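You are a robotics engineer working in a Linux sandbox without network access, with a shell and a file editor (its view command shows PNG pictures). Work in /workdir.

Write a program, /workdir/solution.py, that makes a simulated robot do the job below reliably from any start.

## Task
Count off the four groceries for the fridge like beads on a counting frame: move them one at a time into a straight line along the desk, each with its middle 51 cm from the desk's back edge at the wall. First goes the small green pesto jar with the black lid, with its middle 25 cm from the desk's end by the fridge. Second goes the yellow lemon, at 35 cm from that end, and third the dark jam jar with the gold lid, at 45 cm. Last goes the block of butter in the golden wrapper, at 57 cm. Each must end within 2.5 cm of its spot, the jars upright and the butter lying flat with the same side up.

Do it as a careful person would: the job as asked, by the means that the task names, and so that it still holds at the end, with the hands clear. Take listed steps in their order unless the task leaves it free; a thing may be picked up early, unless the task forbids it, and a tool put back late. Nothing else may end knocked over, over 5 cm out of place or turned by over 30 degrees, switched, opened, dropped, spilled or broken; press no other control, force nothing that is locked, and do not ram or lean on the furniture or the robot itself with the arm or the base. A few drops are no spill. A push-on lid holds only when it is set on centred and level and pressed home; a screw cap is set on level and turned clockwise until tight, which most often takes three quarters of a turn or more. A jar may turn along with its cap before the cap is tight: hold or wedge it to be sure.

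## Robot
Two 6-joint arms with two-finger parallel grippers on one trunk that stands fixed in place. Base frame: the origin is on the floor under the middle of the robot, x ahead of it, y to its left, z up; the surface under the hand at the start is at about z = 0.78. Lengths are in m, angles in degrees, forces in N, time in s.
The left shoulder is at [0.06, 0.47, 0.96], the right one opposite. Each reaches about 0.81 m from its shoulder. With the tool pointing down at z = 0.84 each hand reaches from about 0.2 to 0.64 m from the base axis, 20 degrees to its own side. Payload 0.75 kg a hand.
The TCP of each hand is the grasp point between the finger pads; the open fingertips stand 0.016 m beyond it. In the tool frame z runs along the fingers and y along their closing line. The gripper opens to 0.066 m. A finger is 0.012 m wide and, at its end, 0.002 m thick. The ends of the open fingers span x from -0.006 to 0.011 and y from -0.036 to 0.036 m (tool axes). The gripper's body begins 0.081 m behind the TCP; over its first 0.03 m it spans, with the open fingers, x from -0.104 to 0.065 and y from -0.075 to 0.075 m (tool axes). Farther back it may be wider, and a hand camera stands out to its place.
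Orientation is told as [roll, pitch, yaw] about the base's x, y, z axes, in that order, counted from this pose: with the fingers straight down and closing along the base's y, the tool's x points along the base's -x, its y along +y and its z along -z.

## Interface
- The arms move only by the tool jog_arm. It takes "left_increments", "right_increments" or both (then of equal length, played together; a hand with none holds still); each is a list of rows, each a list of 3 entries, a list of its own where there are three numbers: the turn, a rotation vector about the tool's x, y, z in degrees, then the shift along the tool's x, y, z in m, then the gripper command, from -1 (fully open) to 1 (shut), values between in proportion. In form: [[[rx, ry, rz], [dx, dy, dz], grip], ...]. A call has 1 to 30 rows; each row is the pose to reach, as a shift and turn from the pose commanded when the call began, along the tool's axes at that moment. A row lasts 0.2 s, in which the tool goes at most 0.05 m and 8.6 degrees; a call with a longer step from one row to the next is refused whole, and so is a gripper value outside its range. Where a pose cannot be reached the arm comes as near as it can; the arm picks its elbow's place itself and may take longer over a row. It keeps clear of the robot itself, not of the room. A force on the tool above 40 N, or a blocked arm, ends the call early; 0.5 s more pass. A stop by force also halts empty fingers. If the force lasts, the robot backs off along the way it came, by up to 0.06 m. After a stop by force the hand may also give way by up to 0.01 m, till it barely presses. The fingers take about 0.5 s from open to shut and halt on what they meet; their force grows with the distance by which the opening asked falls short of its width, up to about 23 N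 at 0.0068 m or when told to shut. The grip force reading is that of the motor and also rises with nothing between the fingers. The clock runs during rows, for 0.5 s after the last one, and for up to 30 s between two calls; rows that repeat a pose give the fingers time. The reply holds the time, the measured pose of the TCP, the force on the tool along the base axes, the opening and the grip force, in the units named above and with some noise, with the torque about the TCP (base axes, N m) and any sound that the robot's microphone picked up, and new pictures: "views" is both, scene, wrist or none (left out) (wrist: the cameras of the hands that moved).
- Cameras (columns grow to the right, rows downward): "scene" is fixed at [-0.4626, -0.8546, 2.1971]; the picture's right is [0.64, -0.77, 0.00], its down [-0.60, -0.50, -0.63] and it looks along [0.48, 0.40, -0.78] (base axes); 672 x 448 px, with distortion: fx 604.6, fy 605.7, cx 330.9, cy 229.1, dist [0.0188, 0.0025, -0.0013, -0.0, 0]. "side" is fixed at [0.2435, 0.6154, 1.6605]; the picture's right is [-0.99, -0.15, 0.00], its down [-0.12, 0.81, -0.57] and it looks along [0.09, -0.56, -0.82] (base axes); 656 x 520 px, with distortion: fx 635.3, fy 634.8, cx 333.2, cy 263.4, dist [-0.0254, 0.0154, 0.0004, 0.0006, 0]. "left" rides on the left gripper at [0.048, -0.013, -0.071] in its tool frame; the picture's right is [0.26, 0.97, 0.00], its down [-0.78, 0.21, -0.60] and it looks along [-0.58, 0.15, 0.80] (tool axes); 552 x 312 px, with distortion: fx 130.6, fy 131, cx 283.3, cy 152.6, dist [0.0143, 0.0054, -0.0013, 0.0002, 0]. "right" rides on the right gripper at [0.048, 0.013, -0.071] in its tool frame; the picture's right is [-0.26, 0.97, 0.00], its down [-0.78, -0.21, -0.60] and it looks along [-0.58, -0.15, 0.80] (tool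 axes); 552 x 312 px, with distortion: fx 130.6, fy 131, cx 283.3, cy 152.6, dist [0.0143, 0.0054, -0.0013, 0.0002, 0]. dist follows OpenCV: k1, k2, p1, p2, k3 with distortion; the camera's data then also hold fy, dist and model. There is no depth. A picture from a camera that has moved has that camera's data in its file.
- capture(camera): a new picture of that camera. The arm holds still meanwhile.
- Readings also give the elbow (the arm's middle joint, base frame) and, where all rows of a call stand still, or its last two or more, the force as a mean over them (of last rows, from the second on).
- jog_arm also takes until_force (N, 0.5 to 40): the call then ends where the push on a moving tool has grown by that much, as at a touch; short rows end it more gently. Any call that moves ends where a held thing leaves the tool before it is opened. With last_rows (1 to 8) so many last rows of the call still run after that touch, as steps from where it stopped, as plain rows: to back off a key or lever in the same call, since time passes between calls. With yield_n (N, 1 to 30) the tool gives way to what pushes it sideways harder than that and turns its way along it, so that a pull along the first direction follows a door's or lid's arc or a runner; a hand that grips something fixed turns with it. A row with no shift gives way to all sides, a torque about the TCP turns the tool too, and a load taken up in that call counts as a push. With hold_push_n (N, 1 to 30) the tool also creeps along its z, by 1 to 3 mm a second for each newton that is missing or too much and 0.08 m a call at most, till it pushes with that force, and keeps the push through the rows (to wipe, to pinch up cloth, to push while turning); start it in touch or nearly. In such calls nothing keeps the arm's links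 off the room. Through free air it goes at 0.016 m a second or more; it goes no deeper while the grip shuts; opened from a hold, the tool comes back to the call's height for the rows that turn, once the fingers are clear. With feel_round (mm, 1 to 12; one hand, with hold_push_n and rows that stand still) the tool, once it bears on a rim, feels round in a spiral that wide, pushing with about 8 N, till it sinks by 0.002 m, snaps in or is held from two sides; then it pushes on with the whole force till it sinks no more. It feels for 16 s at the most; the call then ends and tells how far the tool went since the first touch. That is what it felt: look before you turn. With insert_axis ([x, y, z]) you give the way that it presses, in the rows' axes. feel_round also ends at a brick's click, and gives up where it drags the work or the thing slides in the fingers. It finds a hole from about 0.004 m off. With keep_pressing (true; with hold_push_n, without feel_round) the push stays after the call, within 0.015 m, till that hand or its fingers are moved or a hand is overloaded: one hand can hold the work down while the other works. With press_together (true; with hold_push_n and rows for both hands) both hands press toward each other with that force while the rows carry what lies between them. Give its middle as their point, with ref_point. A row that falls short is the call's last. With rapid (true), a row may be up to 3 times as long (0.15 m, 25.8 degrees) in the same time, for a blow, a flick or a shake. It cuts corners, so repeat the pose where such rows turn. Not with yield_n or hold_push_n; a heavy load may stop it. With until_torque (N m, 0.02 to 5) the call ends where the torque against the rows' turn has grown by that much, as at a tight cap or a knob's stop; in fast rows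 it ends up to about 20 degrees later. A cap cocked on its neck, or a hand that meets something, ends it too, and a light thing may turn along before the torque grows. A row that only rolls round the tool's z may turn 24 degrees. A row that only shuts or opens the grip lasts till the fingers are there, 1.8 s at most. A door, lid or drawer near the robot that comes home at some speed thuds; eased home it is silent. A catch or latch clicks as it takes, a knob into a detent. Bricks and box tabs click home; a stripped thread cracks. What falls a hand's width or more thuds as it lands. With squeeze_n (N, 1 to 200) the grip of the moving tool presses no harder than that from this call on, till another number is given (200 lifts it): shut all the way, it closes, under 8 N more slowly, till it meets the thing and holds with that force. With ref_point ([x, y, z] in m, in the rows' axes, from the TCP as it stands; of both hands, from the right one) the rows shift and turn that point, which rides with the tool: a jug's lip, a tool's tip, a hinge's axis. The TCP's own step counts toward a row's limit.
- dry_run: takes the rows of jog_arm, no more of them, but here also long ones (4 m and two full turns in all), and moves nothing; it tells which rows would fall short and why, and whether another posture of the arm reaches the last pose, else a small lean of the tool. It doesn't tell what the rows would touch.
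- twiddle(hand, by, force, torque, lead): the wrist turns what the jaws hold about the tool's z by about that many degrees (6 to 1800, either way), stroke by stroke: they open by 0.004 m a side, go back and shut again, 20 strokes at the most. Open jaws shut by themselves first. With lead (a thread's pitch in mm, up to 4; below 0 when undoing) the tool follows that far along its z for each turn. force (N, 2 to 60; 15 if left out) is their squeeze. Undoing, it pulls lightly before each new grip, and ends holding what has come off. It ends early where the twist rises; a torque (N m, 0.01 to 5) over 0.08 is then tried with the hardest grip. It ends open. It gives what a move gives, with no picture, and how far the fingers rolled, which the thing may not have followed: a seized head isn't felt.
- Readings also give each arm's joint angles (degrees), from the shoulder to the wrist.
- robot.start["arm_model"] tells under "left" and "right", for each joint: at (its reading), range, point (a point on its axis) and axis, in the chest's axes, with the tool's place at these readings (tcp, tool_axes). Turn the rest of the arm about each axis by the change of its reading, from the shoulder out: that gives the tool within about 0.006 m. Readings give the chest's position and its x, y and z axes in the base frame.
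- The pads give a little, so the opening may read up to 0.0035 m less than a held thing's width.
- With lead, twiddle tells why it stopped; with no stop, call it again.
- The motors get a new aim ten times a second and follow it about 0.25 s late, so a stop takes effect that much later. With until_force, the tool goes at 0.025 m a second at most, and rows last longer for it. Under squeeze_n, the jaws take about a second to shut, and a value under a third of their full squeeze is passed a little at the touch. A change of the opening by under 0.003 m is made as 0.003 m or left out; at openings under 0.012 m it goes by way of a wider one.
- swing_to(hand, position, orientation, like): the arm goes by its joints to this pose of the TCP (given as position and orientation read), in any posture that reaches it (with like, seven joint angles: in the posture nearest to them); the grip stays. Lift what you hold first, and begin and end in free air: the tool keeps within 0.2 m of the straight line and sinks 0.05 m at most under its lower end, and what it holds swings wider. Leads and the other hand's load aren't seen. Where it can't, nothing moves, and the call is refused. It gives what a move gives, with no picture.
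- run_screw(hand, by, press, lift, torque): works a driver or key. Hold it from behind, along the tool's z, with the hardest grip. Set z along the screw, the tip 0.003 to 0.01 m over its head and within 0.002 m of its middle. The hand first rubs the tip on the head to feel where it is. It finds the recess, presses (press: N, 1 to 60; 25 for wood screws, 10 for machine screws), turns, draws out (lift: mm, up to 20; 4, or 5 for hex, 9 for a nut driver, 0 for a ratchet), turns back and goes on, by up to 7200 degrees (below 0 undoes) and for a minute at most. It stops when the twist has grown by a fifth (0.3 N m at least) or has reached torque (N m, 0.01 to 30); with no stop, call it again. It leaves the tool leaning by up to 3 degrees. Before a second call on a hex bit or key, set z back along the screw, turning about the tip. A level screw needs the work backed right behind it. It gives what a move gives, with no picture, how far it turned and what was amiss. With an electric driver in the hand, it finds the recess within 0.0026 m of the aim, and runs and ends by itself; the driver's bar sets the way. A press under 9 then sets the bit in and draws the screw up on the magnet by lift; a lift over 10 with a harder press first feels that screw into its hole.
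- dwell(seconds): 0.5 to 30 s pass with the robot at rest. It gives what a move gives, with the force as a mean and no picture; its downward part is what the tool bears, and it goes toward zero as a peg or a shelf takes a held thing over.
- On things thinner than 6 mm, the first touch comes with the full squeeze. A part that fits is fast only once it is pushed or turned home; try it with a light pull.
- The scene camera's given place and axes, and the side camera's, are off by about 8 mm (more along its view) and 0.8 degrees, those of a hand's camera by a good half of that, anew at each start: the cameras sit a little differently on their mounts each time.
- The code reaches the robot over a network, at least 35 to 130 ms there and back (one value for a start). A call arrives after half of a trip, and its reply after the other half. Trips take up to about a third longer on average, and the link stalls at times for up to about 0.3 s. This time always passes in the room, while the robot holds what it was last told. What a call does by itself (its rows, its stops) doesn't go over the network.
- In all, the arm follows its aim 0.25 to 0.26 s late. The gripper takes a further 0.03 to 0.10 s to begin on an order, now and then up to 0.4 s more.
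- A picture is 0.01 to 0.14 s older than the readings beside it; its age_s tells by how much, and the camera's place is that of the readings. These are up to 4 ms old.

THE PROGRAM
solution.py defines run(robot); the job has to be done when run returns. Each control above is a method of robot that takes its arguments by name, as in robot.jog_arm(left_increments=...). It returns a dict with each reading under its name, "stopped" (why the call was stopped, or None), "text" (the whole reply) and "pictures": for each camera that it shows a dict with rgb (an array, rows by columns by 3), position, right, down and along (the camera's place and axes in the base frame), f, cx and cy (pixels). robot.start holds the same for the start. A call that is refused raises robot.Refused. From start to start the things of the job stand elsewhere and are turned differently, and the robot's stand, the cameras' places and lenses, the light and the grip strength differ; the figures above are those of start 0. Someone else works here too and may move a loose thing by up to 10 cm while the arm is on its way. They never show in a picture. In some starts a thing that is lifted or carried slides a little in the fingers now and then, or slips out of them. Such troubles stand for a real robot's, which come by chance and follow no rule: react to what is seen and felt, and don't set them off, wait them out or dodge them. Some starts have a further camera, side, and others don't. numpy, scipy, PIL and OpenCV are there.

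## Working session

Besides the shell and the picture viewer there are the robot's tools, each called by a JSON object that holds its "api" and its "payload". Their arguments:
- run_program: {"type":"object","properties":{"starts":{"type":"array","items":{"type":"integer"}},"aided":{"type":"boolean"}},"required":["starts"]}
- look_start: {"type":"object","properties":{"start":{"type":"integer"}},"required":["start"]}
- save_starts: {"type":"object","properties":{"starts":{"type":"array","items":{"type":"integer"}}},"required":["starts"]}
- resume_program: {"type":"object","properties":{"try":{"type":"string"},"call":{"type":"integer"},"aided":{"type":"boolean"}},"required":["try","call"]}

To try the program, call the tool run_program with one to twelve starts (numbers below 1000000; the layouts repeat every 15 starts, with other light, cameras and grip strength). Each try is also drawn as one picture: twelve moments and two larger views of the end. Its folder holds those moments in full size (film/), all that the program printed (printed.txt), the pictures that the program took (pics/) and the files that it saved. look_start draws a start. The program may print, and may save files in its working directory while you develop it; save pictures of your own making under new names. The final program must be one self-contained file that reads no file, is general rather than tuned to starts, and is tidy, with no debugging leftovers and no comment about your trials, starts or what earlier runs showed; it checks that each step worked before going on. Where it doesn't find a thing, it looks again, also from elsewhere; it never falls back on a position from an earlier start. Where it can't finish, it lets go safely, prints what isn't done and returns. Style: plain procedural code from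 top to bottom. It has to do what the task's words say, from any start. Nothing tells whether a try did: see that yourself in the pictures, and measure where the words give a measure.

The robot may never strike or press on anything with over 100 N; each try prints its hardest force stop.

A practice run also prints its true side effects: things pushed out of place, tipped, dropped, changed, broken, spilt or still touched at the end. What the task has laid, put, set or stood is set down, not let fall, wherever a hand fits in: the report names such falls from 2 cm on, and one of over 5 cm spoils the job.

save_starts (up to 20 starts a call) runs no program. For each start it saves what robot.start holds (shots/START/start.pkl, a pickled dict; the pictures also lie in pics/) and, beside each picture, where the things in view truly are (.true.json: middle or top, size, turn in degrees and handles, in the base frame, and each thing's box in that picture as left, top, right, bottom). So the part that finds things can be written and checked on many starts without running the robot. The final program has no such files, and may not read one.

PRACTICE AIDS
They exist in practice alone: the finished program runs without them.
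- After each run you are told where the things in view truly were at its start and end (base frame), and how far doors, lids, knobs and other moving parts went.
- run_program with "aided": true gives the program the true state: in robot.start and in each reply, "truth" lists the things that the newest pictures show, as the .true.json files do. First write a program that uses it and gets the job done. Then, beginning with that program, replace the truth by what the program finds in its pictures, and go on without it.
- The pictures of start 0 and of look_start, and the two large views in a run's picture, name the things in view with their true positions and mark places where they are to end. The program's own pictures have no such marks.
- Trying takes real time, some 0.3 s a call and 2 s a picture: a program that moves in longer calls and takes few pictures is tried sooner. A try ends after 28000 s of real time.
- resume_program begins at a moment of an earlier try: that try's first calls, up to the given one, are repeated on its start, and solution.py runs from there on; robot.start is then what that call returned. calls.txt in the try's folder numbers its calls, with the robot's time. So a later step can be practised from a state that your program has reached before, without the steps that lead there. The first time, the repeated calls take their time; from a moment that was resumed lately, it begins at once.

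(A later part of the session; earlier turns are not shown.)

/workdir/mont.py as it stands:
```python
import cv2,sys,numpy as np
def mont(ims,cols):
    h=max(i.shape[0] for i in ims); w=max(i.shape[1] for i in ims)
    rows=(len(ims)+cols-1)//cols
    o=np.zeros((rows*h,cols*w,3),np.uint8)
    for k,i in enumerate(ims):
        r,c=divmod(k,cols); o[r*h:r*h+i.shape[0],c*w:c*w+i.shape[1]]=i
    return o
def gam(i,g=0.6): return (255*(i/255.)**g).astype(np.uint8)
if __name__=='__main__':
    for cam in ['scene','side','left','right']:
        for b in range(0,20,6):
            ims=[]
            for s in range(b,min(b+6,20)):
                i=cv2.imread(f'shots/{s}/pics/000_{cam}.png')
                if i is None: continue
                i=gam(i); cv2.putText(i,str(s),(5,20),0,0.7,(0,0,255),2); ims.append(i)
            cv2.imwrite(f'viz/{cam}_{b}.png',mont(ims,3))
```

View /workdir/viz/scene_6.png

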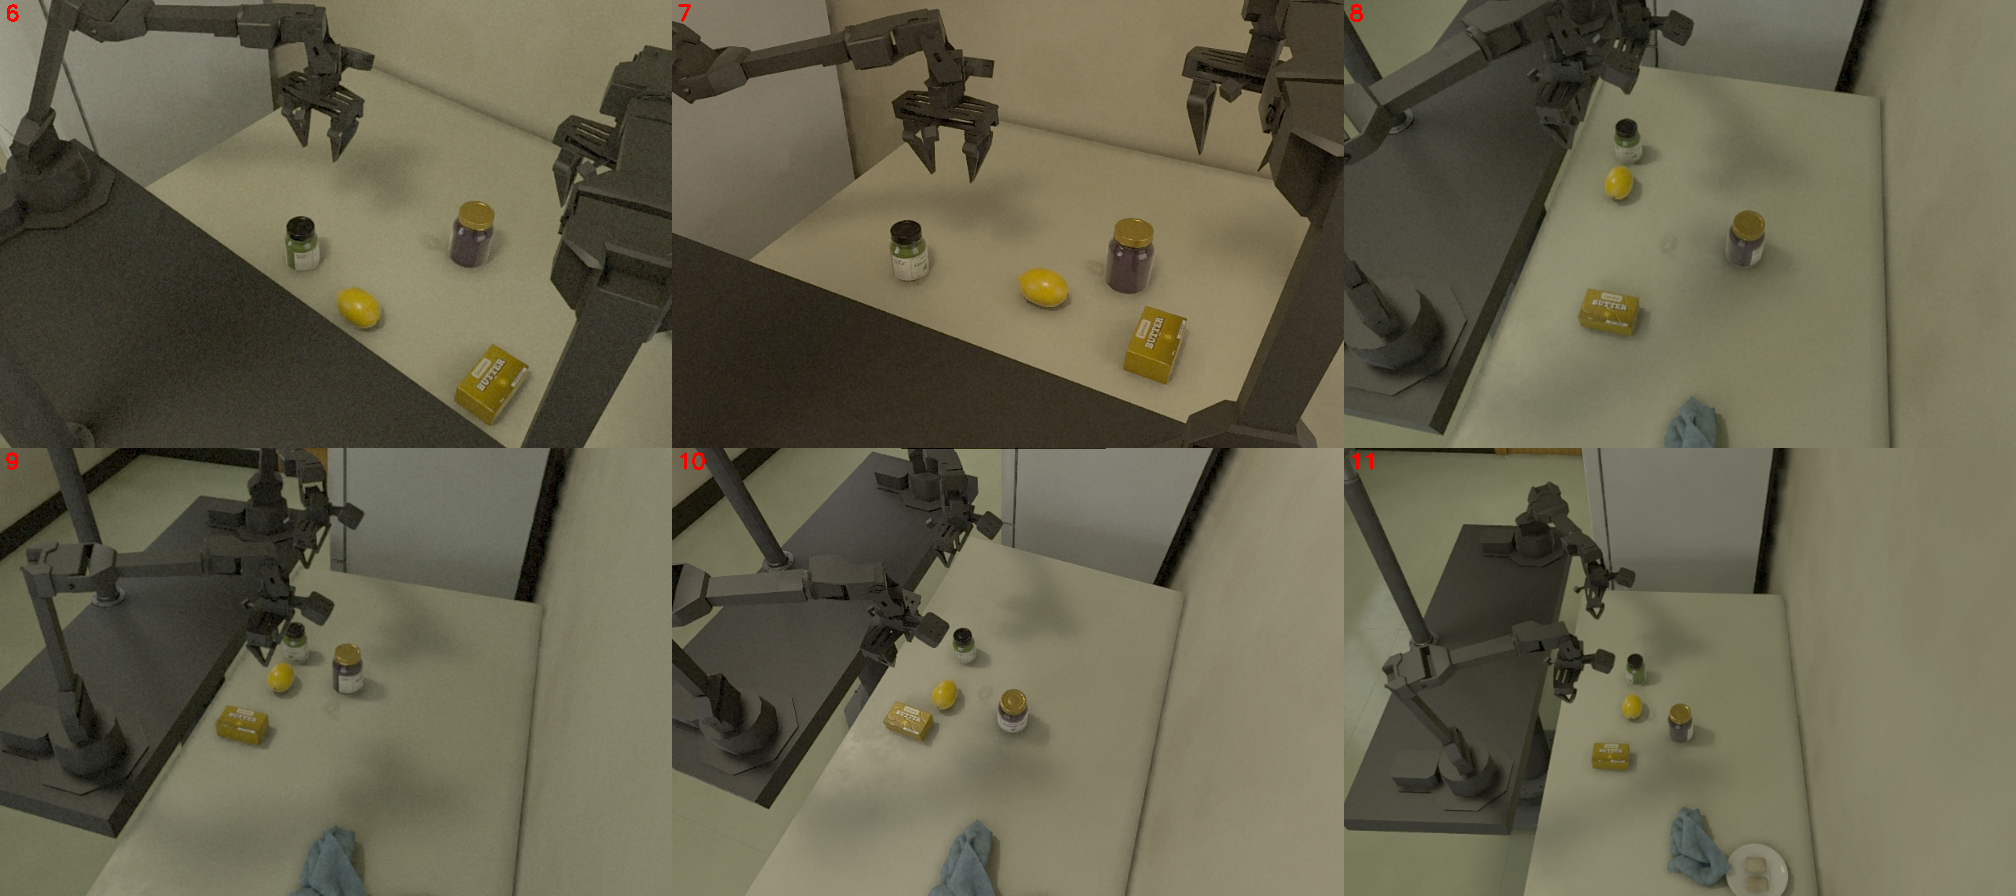

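View /workdir/viz/side_0.png

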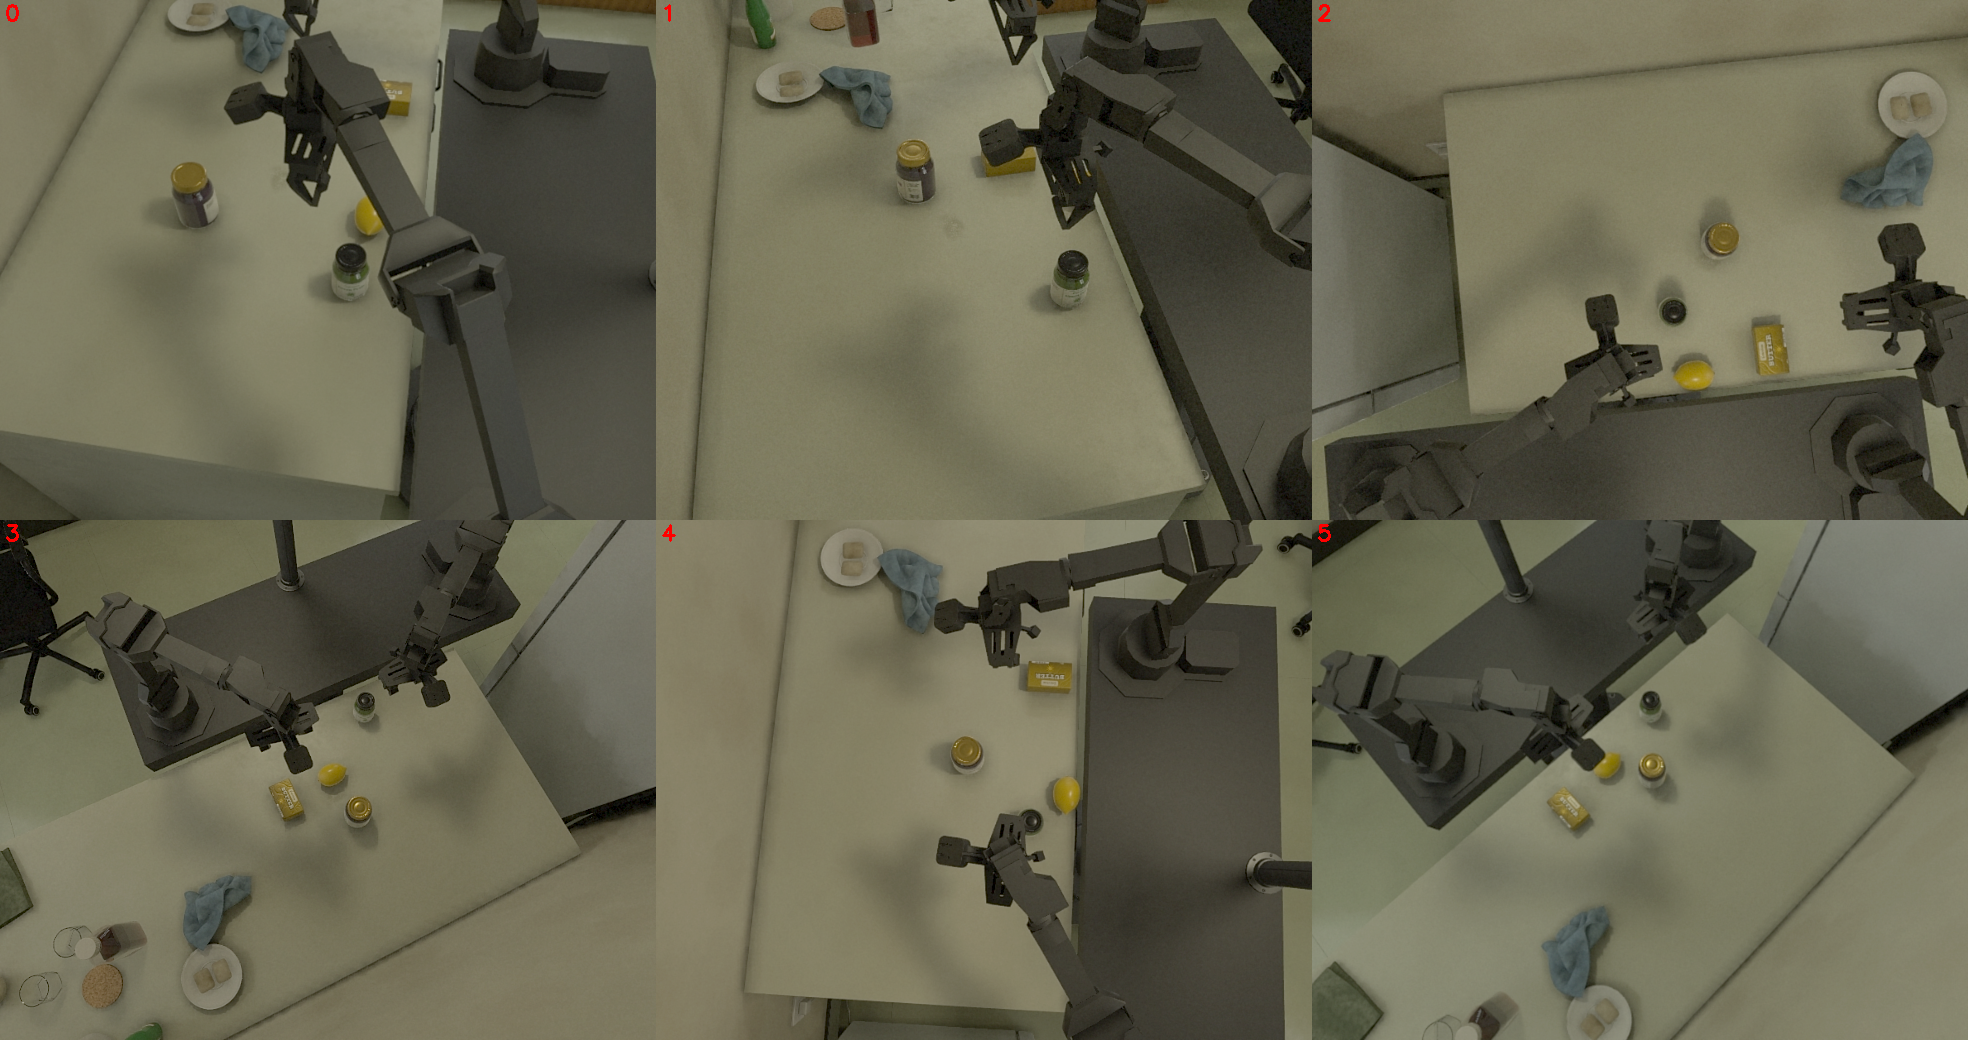

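View /workdir/viz/left_0.png

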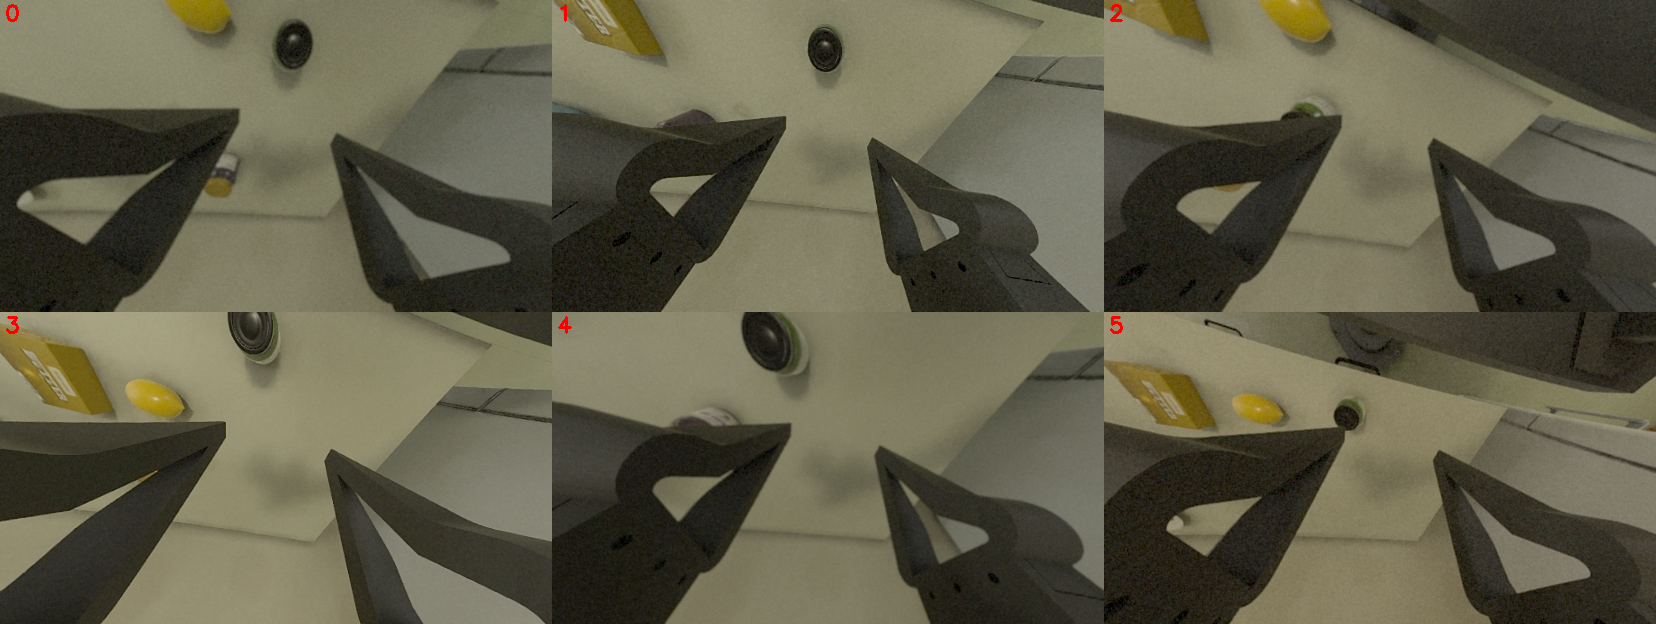

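View /workdir/viz/right_0.png

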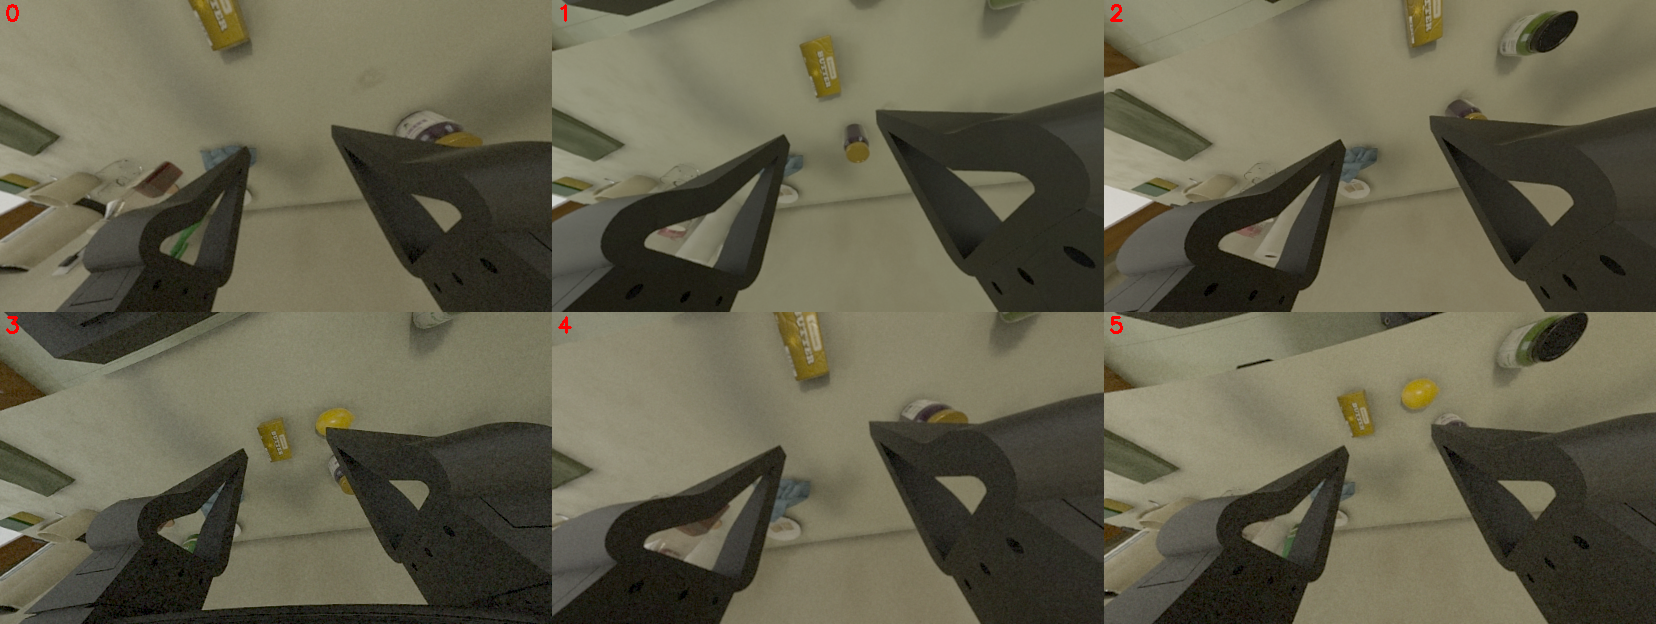

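```bash
cd /workdir; mkdir -p dev; cat > dev/log.py <<'E'
import pickle as _pk, traceback as _tb
class _Rec:
    def __init__(s, r):
        s.r = r; s.start = r.start; s.Refused = r.Refused; s.log = [('start', {}, r.start)]
    def __getattr__(s, n):
        def f(**k):
            out = getattr(s.r, n)(**k); s.log.append((n, k, out)); return out
        return f
_run = run
def run(robot):
    rec = _Rec(robot)
    try:
        _run(rec)
    except Exception:
        print(_tb.format_exc())
    _pk.dump(rec.log, open('log.pkl', 'wb'))
E
cat > dev/exp1.py <<'E'
import numpy as np
from scipy.spatial.transform import Rotation as Rot
R0=np.diag([-1.,1,-1])
SH={'left':np.array([.06,.47,.96]),'right':np.array([.06,-.47,.96])}
def pose(r,h): return np.array(r[h+'_position']), Rot.from_euler('xyz',r[h+'_orientation'],degrees=True).as_matrix()@R0
def ori(yaw,tilt): return Rot.from_euler('ZY',[yaw,-tilt],degrees=True).as_matrix()@R0
def run(robot):
    cmd={h:pose(robot.start,h) for h in SH}; grip={h:-1. for h in SH}
    T={t['name']:t for t in robot.start['truth']} if isinstance(robot.start['truth'],list) else robot.start['truth']
    print(type(robot.start['truth']), list(T))
    def go(h,p,R=None,g=None,step=.03,hold=1,**k):
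        p0,Ra=cmd[h]; R=Ra if R is None else R; p=np.array(p,float)
        if g is not None: grip[h]=g
        d=Ra.T@(p-p0); w=Rot.from_matrix(Ra.T@R).as_rotvec(degrees=True)
        n=int(max(1,np.ceil(np.linalg.norm(d)/step),np.ceil(np.linalg.norm(w)/7)))
        rows=[[list(w*min(i,n)/n),list(d*min(i,n)/n),grip[h]] for i in range(1,n+1+hold)]
        r=robot.jog_arm(**{h+'_increments':rows},**k); cmd[h]=(p,R)
        pm,Rm=pose(r,h)
        print(h,'t',r['t'],'cmd',p.round(4),'err mm',((pm-p)*1e3).round(1),'deg',Rot.from_matrix(Rm@R.T).as_rotvec(degrees=True).round(1),'F',r[h+'_wrist_force'],'w',r[h+'_grip_width'],r[h+'_finger_force'],r['stopped'])
        return r
    r=go('left',[.40,.36,1.08],ori(-20,0),views='both'); print(r['text']); print(r.keys(), r['pictures'].keys())
    go('right',[.35,-.55,1.08],ori(0,0),views='both')
    for name,h,top in [('green pesto jar','left',.869),('lemon','right',.837),('blueberry jam jar','right',.886),('butter pack','right',.82)]:
        c=np.array(T[name]['centre']); v=c-SH[h]; yaw=np.degrees(np.arctan2(v[1],v[0])); tilt=0
        if name=='lemon': yaw=90
        if name=='butter pack': yaw=0
        for tilt in range(0,60,5):
            R=ori(yaw,tilt)
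            if np.linalg.norm(np.r_[c[:2],top+.02]-.2*R[:,2]-SH[h])<.57: break
        print(name,yaw,tilt)
        for d in [.13,.06,.03,.021]:
            go(h,np.r_[c[:2],top]-d*(R[:,2] if d>.05 else np.array([0,0,-1])),R,views='both' if d==.021 else 'wrist')
        p=cmd[h][0]
        if name in('green pesto jar','blueberry jam jar'):
            for k in [1,2,3,4,6,8,6,4,2,0,-2,-4]:
                go(h,p+R[:,1]*k*1e-3+[0,0,.01])
            go(h,p+[0,0,.01],g=0.,views='wrist',hold=3);go(h,p+[0,0,.01],g=1.,views='wrist',hold=3);go(h,p+[0,0,.01],g=-1.,hold=3)
        go(h,np.r_[c[:2],top]-.13*R[:,2])
        if h=='left': go('left',[.40,.36,1.08],ori(-20,0))
E
cat dev/exp1.py dev/log.py > solution.py
```

```text
(no output)
```

{"api": "run_program", "payload": {"starts": [0], "aided": true}}

```text
start 0: the program ran to its end; ended at 75 s after 53 calls; force stops 0; side effects: none; picture: runs/002_start0/film.png
truly, at the start (base frame, m): green pesto jar middle [0.305, 0.05, 0.823], turned -168.0 degrees; desk top fridge end top [0.54, -0.04, 0.78], turned -90.0 degrees; lemon middle [0.286, -0.086, 0.808]; blueberry jam jar middle [0.595, -0.063, 0.831], turned -30.0 degrees; butter pack middle [0.292, -0.403, 0.8], turned 0.0 degrees; lid middle [0.305, 0.05, 0.863], turned -168.0 degrees; lid middle [0.595, -0.063, 0.879], turned -30.0 degrees; blue rag middle [0.593, -0.571, 0.804], its own corners [[0.584, -0.534, 0.783], [0.534, -0.636, 0.783], [0.665, -0.615, 0.786], [0.567, -0.462, 0.783]], 31% lying open
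truly, at the end (base frame, m): green pesto jar middle [0.305, 0.05, 0.823], turned -168.0 degrees; desk top fridge end top [0.54, -0.04, 0.78], turned -90.0 degrees; lemon middle [0.286, -0.086, 0.808]; blueberry jam jar middle [0.595, -0.063, 0.831], turned -30.0 degrees; butter pack middle [0.274, -0.461, 0.8], turned 3.0 degrees; top desk drawer middle [0.406, -0.619, 0.672], slid to 0.0 (shut 0.0, open 0.34); blue rag middle [0.593, -0.571, 0.804], its own corners [[0.584, -0.534, 0.783], [0.534, -0.636, 0.783], [0.665, -0.615, 0.786], [0.567, -0.462, 0.783]], 31% lying open; lid middle [0.305, 0.05, 0.863], turned -168.0 degrees
truly, parts that move: top desk drawer slides from 0 (shut) to 340 (open) mm: 0 at the start, 0 to 0 on the way, 0 at the end
 cmd [ 0.5938 -0.0614  0.917 ] err mm [ 0.9 -1.8 -1. ] deg [-0.4  0.  -0.2] F [-9.0, -7.9, -0.2] w 0.0661 0.0 None
right t 51.9 cmd [ 0.5932 -0.0606  0.917 ] err mm [ 0.9 -1.7 -1.2] deg [-0.4  0.1 -0.1] F [-8.6, -8.0, -0.1] w 0.0661 0.0 None
right t 52.8 cmd [ 0.5926 -0.0598  0.917 ] err mm [ 0.9 -1.6 -1. ] deg [-0.4  0.1 -0.1] F [-10.6, -8.4, -1.5] w 0.0661 0.1 None
right t 53.8 cmd [ 0.5914 -0.0582  0.917 ] err mm [ 0.9 -1.8 -1.1] deg [-0.4  0.1 -0.1] F [-9.9, -8.7, -0.6] w 0.0661 0.0 None
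right t 54.8 cmd [ 0.5902 -0.0566  0.917 ] err mm [ 1.  -2.1 -1.1] deg [-0.4  0.1 -0.1] F [-10.7, -9.8, -0.1] w 0.0661 0.0 None
right t 55.7 cmd [ 0.5914 -0.0582  0.917 ] err mm [-0.1 -0.4 -1. ] deg [-0.4  0.1 -0.1] F [-16.0, -11.3, -1.2] w 0.0661 0.0 None
right t 56.7 cmd [ 0.5926 -0.0598  0.917 ] err mm [-0.1 -0.2 -0.9] deg [-0.4  0.  -0.1] F [-16.8, -11.5, -2.7] w 0.0661 0.1 None
right t 57.7 cmd [ 0.5938 -0.0614  0.917 ] err mm [-0.2 -0.1 -0.8] deg [-0.4  0.  -0.1] F [-17.7, -12.8, -2.5] w 0.0661 0.1 None
right t 58.6 cmd [ 0.595 -0.063  0.917] err mm [-0.2  0.4 -0.7] deg [-0.4  0.  -0.1] F [-19.1, -13.1, -1.5] w 0.0661 0.0 None
right t 59.6 cmd [ 0.5962 -0.0646  0.917 ] err mm [-0.5  0.8 -0.5] deg [-0.4  0.  -0.1] F [-18.6, -12.6, -2.6] w 0.0661 0.0 None
right t 60.6 cmd [ 0.5974 -0.0662  0.917 ] err mm [-0.3  0.8 -1. ] deg [-0.4  0.  -0.1] F [5.2, 4.8, 3.8] w 0.0661 0.0 None
right t 61.9 cmd [ 0.595 -0.063  0.917] err mm [ 1.4 -1.4 -1. ] deg [-0.3  0.  -0.1] F [-5.8, -6.3, 0.9] w 0.0329 0.1 None
right t 63.5 cmd [ 0.595 -0.063  0.917] err mm [ 1.4 -1.3 -1.1] deg [-0.3  0.  -0.1] F [-5.4, -4.9, 1.2] w 0.0 18.0 None
right t 65.3 cmd [ 0.595 -0.063  0.917] err mm [ 1.3 -1.2 -2.3] deg [-0.3  0.  -0.1] F [8.9, 5.7, 3.8] w 0.0661 0.0 None
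right t 66.9 cmd [ 0.5357 -0.1081  0.9925] err mm [  2.9  -0.5 -19.2] deg [-1.1  1.2 -0.1] F [18.9, 14.4, 0.1] w 0.0661 0.1 None
butter pack 0 0
right t 70.2 cmd [ 0.292 -0.403  0.95 ] err mm [ 1.9  2.7 -2.1] deg [ 0.  -0.2  0.2] F [12.8, 4.8, -0.4] w 0.0661 0.0 None
right t 71.6 cmd [ 0.292 -0.403  0.88 ] err mm [2.3 1.3 3.9] deg [ 0.4 -1.4 -0.1] F [0.2, 1.7, 6.5] w 0.0661 0.0 None
right t 72.6 cmd [ 0.292 -0.403  0.85 ] err mm [3.9 1.6 4.5] deg [ 0.4 -1.3 -0.1] F [0.5, 2.4, 7.2] w 0.0661 0.1 None
right t 73.6 cmd [ 0.292 -0.403  0.841] err mm [3.8 1.6 4.3] deg [ 0.5 -1.4 -0.1] F [0.1, 0.6, 6.8] w 0.0661 0.1 None
right t 75.2 cmd [ 0.292 -0.403  0.95 ] err mm [-1.7 -0.1 -6.3] deg [-0.2  0.8 -0.1] F [2.5, 2.4, -9.7] w 0.0661 0.0 None
```

```bash
cd /workdir; ls runs/ runs/002_start0 runs/002_start0/pics | head -80; cut -c1-170 runs/002_start0/printed.txt | head -62
```

```text
runs/:
002_start0

runs/002_start0:
calls.txt
film
film.png
log.pkl
pics
printed.txt
solution.py

runs/002_start0/pics:
000_left.json
000_left.png
000_right.json
000_right.png
000_scene.json
000_scene.png
000_side.json
000_side.png
001_left.json
001_left.png
001_scene.json
001_scene.png
002_right.json
002_right.png
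002_scene.json
002_scene.png
003_left.json
003_left.png
004_left.json
004_left.png
005_left.json
005_left.png
007_left.json
007_left.png
007_scene.json
007_scene.png
022_left.json
022_left.png
023_left.json
023_left.png
028_right.json
028_right.png
030_right.json
030_right.png
031_right.json
031_right.png
032_right.json
032_right.png
032_scene.json
032_scene.png
034_right.json
034_right.png
035_right.json
035_right.png
037_right.json
037_right.png
038_right.json
038_right.png
038_scene.json
038_scene.png
053_right.json
053_right.png
054_right.json
054_right.png
058_right.json
058_right.png
059_right.json
059_right.png
060_right.json
060_right.png
062_right.json
062_right.png
062_scene.json
062_scene.png
<class 'list'> ['green pesto jar', 'desk top fridge end', 'lemon', 'blueberry jam jar', 'butter pack', 'lid', 'blue rag']
left t 3.2 cmd [0.4  0.36 1.08] err mm [ 2.2 -1.3 -6.3] deg [-0.7  0.6  0.3] F [14.8, -5.6, 3.8] w 0.0661 0.1 None
t: 3.2
left_position: [0.4022, 0.3587, 1.0737]
left_orientation: [-0.9, 0.3, -19.7]
left_wrist_force: [14.8, -5.6, 3.8]
left_ft_torque: [-0.09, -0.39, 0.05]
left_grip_width: 0.0661
left_finger_force: 0.1
left_joint angles: [17.5, 0.3, 0.0, 87.1, 0.9, 93.0, -2.1]
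left_elbow: [0.1181, 0.4518, 1.2601]
right_position: [0.43, -0.3161, 1.0231]
right_orientation: [-0.1, 0.6, 0.1]
right_wrist_force: [1.2, -0.2, -0.5]
right_ft_torque: [0.19, -0.15, 0.03]
right_grip_width: 0.0661
right_finger_force: 0.2
right_joint angles: [22.5, 8.6, 0.0, 86.2, 0.1, 85.8, 22.4]
right_elbow: [0.156, -0.43, 1.248]
left joints allow a turn about the tool's z of: [170.0, -170.0]
chest position: [-0.0, -0.0, 0.9598]
chest axes: [[1.0, 0.0, 0.0], [0.0, 1.0, 0.0], [0.0, 0.0, 1.0]]
dict_keys(['stopped', 'text', 't', 'left_position', 'left_orientation', 'left_wrist_force', 'left_ft_torque', 'left_grip_width', 'left_finger_force', 'left_joint angles',
right t 5.8 cmd [ 0.35 -0.55  1.08] err mm [ 1.6 -0.3 -7.3] deg [ 0.9  0.9 -0. ] F [6.9, -0.4, -3.0] w 0.0661 0.0 None
green pesto jar -59.743562836470744 0
left t 8.9 cmd [0.305 0.05  0.999] err mm [-0.3  2.3  4.7] deg [-0.8 -0.4  0.5] F [-8.9, 16.9, -6.0] w 0.0661 0.1 None
left t 10.3 cmd [0.305 0.05  0.929] err mm [1.5 0.  9.3] deg [-0.9 -0.4  0.3] F [1.6, -2.9, 5.6] w 0.0661 0.0 None
left t 11.5 cmd [0.305 0.05  0.899] err mm [ 1.7 -1.4  9.3] deg [-0.9 -0.4  0.2] F [2.8, -2.7, 6.4] w 0.0661 0.1 None
left t 12.5 cmd [0.305 0.05  0.89 ] err mm [ 1.7 -1.5  9.2] deg [-0.9 -0.4  0.2] F [2.2, -2.2, 6.0] w 0.0661 0.0 None
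left t 13.4 cmd [0.3059 0.0505 0.9   ] err mm [-1.2  0.9 -0.1] deg [0.  0.1 0.2] F [-5.6, 10.1, -3.6] w 0.0661 0.1 None
left t 14.4 cmd [0.3067 0.051  0.9   ] err mm [-1.9  0.3  0.1] deg [0.  0.1 0. ] F [-5.3, 5.2, -2.4] w 0.0661 0.2 None
left t 15.4 cmd [0.3076 0.0515 0.9   ] err mm [-2.1 -0.   0.3] deg [-0.1  0.1  0. ] F [-4.3, 5.5, -2.0] w 0.0661 0.1 None
left t 16.4 cmd [0.3085 0.052  0.9   ] err mm [-2.1  0.1  0.4] deg [-0.1  0.1  0. ] F [-3.5, 3.7, -1.2] w 0.0661 0.1 None
left t 17.3 cmd [0.3102 0.053  0.9   ] err mm [-2.2 -0.1  0.4] deg [-0.1  0.1  0. ] F [-2.6, 3.7, -0.6] w 0.0661 0.1 None
left t 18.3 cmd [0.3119 0.054  0.9   ] err mm [-2.1 -0.3  0.8] deg [-0.1  0.1  0. ] F [-3.5, 4.0, -0.3] w 0.0661 0.0 None
left t 19.3 cmd [0.3102 0.053  0.9   ] err mm [-0.3  0.6  0.9] deg [-0.1  0.1  0. ] F [-6.8, 8.3, -1.8] w 0.0661 0.0 None
left t 20.2 cmd [0.3085 0.052  0.9   ] err mm [0.2 1.  1. ] deg [-0.1  0.1  0.1] F [-2.2, 5.2, -2.1] w 0.0661 0.0 None
left t 21.2 cmd [0.3067 0.051  0.9   ] err mm [0.7 1.  0.9] deg [-0.1  0.   0. ] F [-2.8, 5.9, -2.1] w 0.0661 0.1 None
left t 22.2 cmd [0.305 0.05  0.9  ] err mm [0.5 0.8 1.1] deg [-0.1  0.   0. ] F [-3.6, 6.9, -1.6] w 0.0661 0.2 None
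left t 23.1 cmd [0.3033 0.049  0.9   ] err mm [0.6 0.8 1.1] deg [-0.1  0.   0.1] F [-3.3, 7.3, -1.4] w 0.0661 0.1 None
left t 24.1 cmd [0.3015 0.048  0.9   ] err mm [1.2 0.6 1.2] deg [-0.1  0.   0.1] F [-2.7, 6.3, -0.4] w 0.0661 0.1 None
left t 25.5 cmd [0.305 0.05  0.9  ] err mm [-1.8 -1.3  1.2] deg [-0.2 -0.1  0.1] F [3.5, -6.3, 2.9] w 0.0329 0.1 None
left t 27.1 cmd [0.305 0.05  0.9  ] err mm [-1.4 -0.9  1. ] deg [-0.1 -0.2  0.1] F [1.3, -2.9, 1.2] w 0.0 17.8 None
left t 28.8 cmd [0.305 0.05  0.9  ] err mm [-0.8 -0.4  1. ] deg [-0.1 -0.2  0. ] F [1.6, -2.8, -0.3] w 0.0658 0.1 None
left t 30.4 cmd [0.305 0.05  0.999] err mm [ -1.5   0.1 -13.9] deg [ 1.3  0.6 -0.1] F [-0.8, -0.4, -8.1] w 0.0658 0.0 None
left t 33.6 cmd [0.4  0.36 1.08] err mm [-0.6 -0.3 -9.6] deg [-0.5  1.5  0. ] F [0.8, -1.2, -8.2] w 0.0658 0.1 None
lemon 90 0
right t 37.7 cmd [ 0.286 -0.086  0.967] err mm [ 0.7 -2.6  1.4] deg [-0.1 -0.6 -0.1] F [-8.7, -14.7, -4.5] w 0.0661 0.0 None
right t 39.1 cmd [ 0.286 -0.086  0.897] err mm [1.9 0.6 4.9] deg [ 0.4 -0.8 -0. ] F [2.2, 1.6, 5.5] w 0.0661 0.0 None
right t 40.3 cmd [ 0.286 -0.086  0.867] err mm [1.6 1.1 4.8] deg [ 0.4 -0.9  0.1] F [1.2, 2.8, 6.2] w 0.0661 0.0 None
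right t 41.3 cmd [ 0.286 -0.086  0.858] err mm [1.6 0.9 5.2] deg [ 0.4 -0.9  0.1] F [1.5, 2.5, 5.5] w 0.0661 0.0 None
right t 42.8 cmd [ 0.286 -0.086  0.967] err mm [  0.7  -2.4 -15.9] deg [-2.   0.4 -0.2] F [1.2, 0.2, -9.0] w 0.0661 0.1 None
blueberry jam jar 37.261978085813126 35
right t 45.4 cmd [ 0.5357 -0.1081  0.9925] err mm [-2.5 -0.2  2.2] deg [-0.4  0.1  0.1] F [-14.8, -10.5, -1.9] w 0.0661 0.1 None
right t 46.8 cmd [ 0.5676 -0.0838  0.9351] err mm [-1.7 -0.3  1.5] deg [-0.4  0.1 -0. ] F [-17.2, -12.7, -0.2] w 0.0661 0.0 None
right t 48.0 cmd [ 0.595 -0.063  0.916] err mm [-1.7 -0.4  2. ] deg [-0.3 -0.2 -0.2] F [-22.1, -17.1, -1.6] w 0.0661 0.1 None
right t 48.9 cmd [ 0.595 -0.063  0.907] err mm [0.4 0.5 6. ] deg [-0.1 -0.4 -0.1] F [-1.1, -0.4, 4.6] w 0.0661 0.0 None
right t 49.9 cmd [ 0.5944 -0.0622  0.917 ] err mm [ 0.2 -1.1 -1. ] deg [-0.4  0.  -0.2] F [-19.1, -15.1, -3.0] w 0.0661 0.1 None
right t 50.9 cmd [ 0.5938 -0.0614  0.917 ] err mm [ 0.9 -1.8 -1. ] deg [-0.4  0.  -0.2] F [-9.0, -7.9, -0.2] w 0.0661 0.0 None
right t 51.9 cmd [ 0.5932 -0.0606  0.917 ] err mm [ 0.9 -1.7 -1.2] deg [-0.4  0.1 -0.1] F [-8.6, -8.0, -0.1] w 0.0661 0.0 None
right t 52.8 cmd [ 0.5926 -0.0598  0.917 ] err mm [ 0.9 -1.6 -1. ] deg [-0.4  0.1 -0.1] F [-10.6, -8.4, -1.5] w 0.0661 0.1 None
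right t 53.8 cmd [ 0.5914 -0.0582  0.917 ] err mm [ 0.9 -1.8 -1.1] deg [-0.4  0.1 -0.1] F [-9.9, -8.7, -0.6] w 0.0661 0.0 None
```

View /workdir/runs/002_start0/film.png

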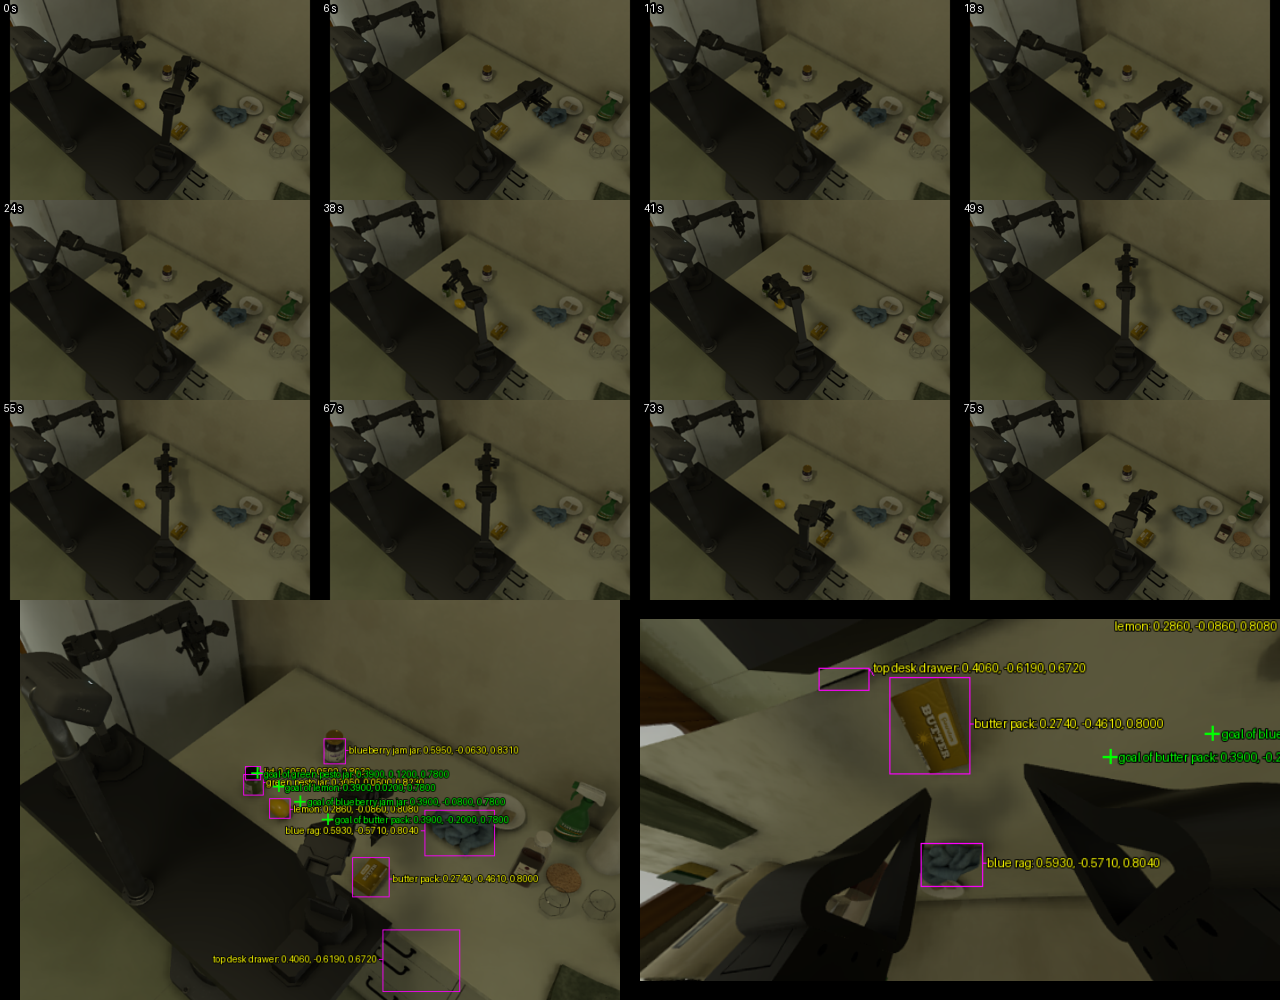

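```bash
cd /workdir; cat > dev/util.py <<'E'
import pickle,numpy as np,cv2,json,glob,sys
sys.path.insert(0,'/workdir')
from mont import mont,gam
from scipy.spatial.transform import Rotation as Rot
R0=np.diag([-1.,1,-1])
def pose(r,h): return np.array(r[h+'_position']), Rot.from_euler('xyz',r[h+'_orientation'],degrees=True).as_matrix()@R0
def proj(p,X):
    R=np.array([p['right'],p['down'],p['along']]); q=(np.asarray(X,float)-p['position'])@R.T
    x=q[...,0]/q[...,2]; y=q[...,1]/q[...,2]; k1,k2,p1,p2,_=p['dist']; r=x*x+y*y; s=1+k1*r+k2*r*r
    return np.stack([p['f']*(x*s+2*p1*x*y+p2*(r+2*x*x))+p['cx'],p['fy']*(y*s+p1*(r+2*y*y)+2*p2*x*y)+p['cy']],-1)
def circ(c,r,z,n=40):
    a=np.linspace(0,2*np.pi,n); return np.c_[c[0]+r*np.cos(a),c[1]+r*np.sin(a),np.full(n,z)]
def draw(im,uv,col,S=1,closed=False):
    cv2.polylines(im,[np.round(((np.clip(uv,-3000,3000)+.5)*S-.5)*16).astype(np.int32)],closed,col,1,cv2.LINE_AA,4)
def bgr(p,S=1,g=.6):
    return cv2.resize(gam(p['rgb'][...,::-1].copy(),g),None,fx=S,fy=S,interpolation=cv2.INTER_CUBIC)
E
cat > dev/v1.py <<'E'
from util import *
L=pickle.load(open('../runs/002_start0/log.pkl','rb'))
ims=[]
for i,(n,k,r) in enumerate(L):
    for c,p in r['pictures'].items():
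        if c in('left','right') and i>0:
            im=bgr(p); P,R=pose(r,c)
            for t in r['truth']:
                if t['name']=='lid': draw(im,proj(p,circ(t['centre'],t['size'][0]/2,t['foot_top_z'][1])),(0,0,255))
                if t['name']=='lemon': draw(im,proj(p,t['corners']),(0,0,255),closed=True)
                if t['name']=='butter pack': draw(im,proj(p,np.array(t['centre'])+np.array([[1,1,1],[1,-1,1],[-1,-1,1],[-1,1,1]])*[.05,.031,.02]),(0,0,255),closed=True)
            draw(im,proj(p,np.c_[np.full(30,.9),np.linspace(-.8,.37,30),np.full(30,.78)]),(0,255,0))
            if c=='left':draw(im,proj(p,np.c_[np.linspace(.18,.9,30),np.full(30,.37),np.full(30,.78)]),(0,255,0))
            w=r[c+'_grip_width']/2
            for s in(-1,1): draw(im,proj(p,P+np.array([[-.006,s*w,.016],[.006,s*w,.016]])@R.T),(255,0,255))
            cv2.putText(im,str(i),(5,20),0,.7,(0,0,255),2); ims.append(im)
print(len(ims))
cv2.imwrite('../viz/a.png',mont([ims[i] for i in [0,1,2,3,5,6,7,9,11,12,13,15,17,18,21]],3))
E
cd dev; python3 v1.py
```

```text
22
```

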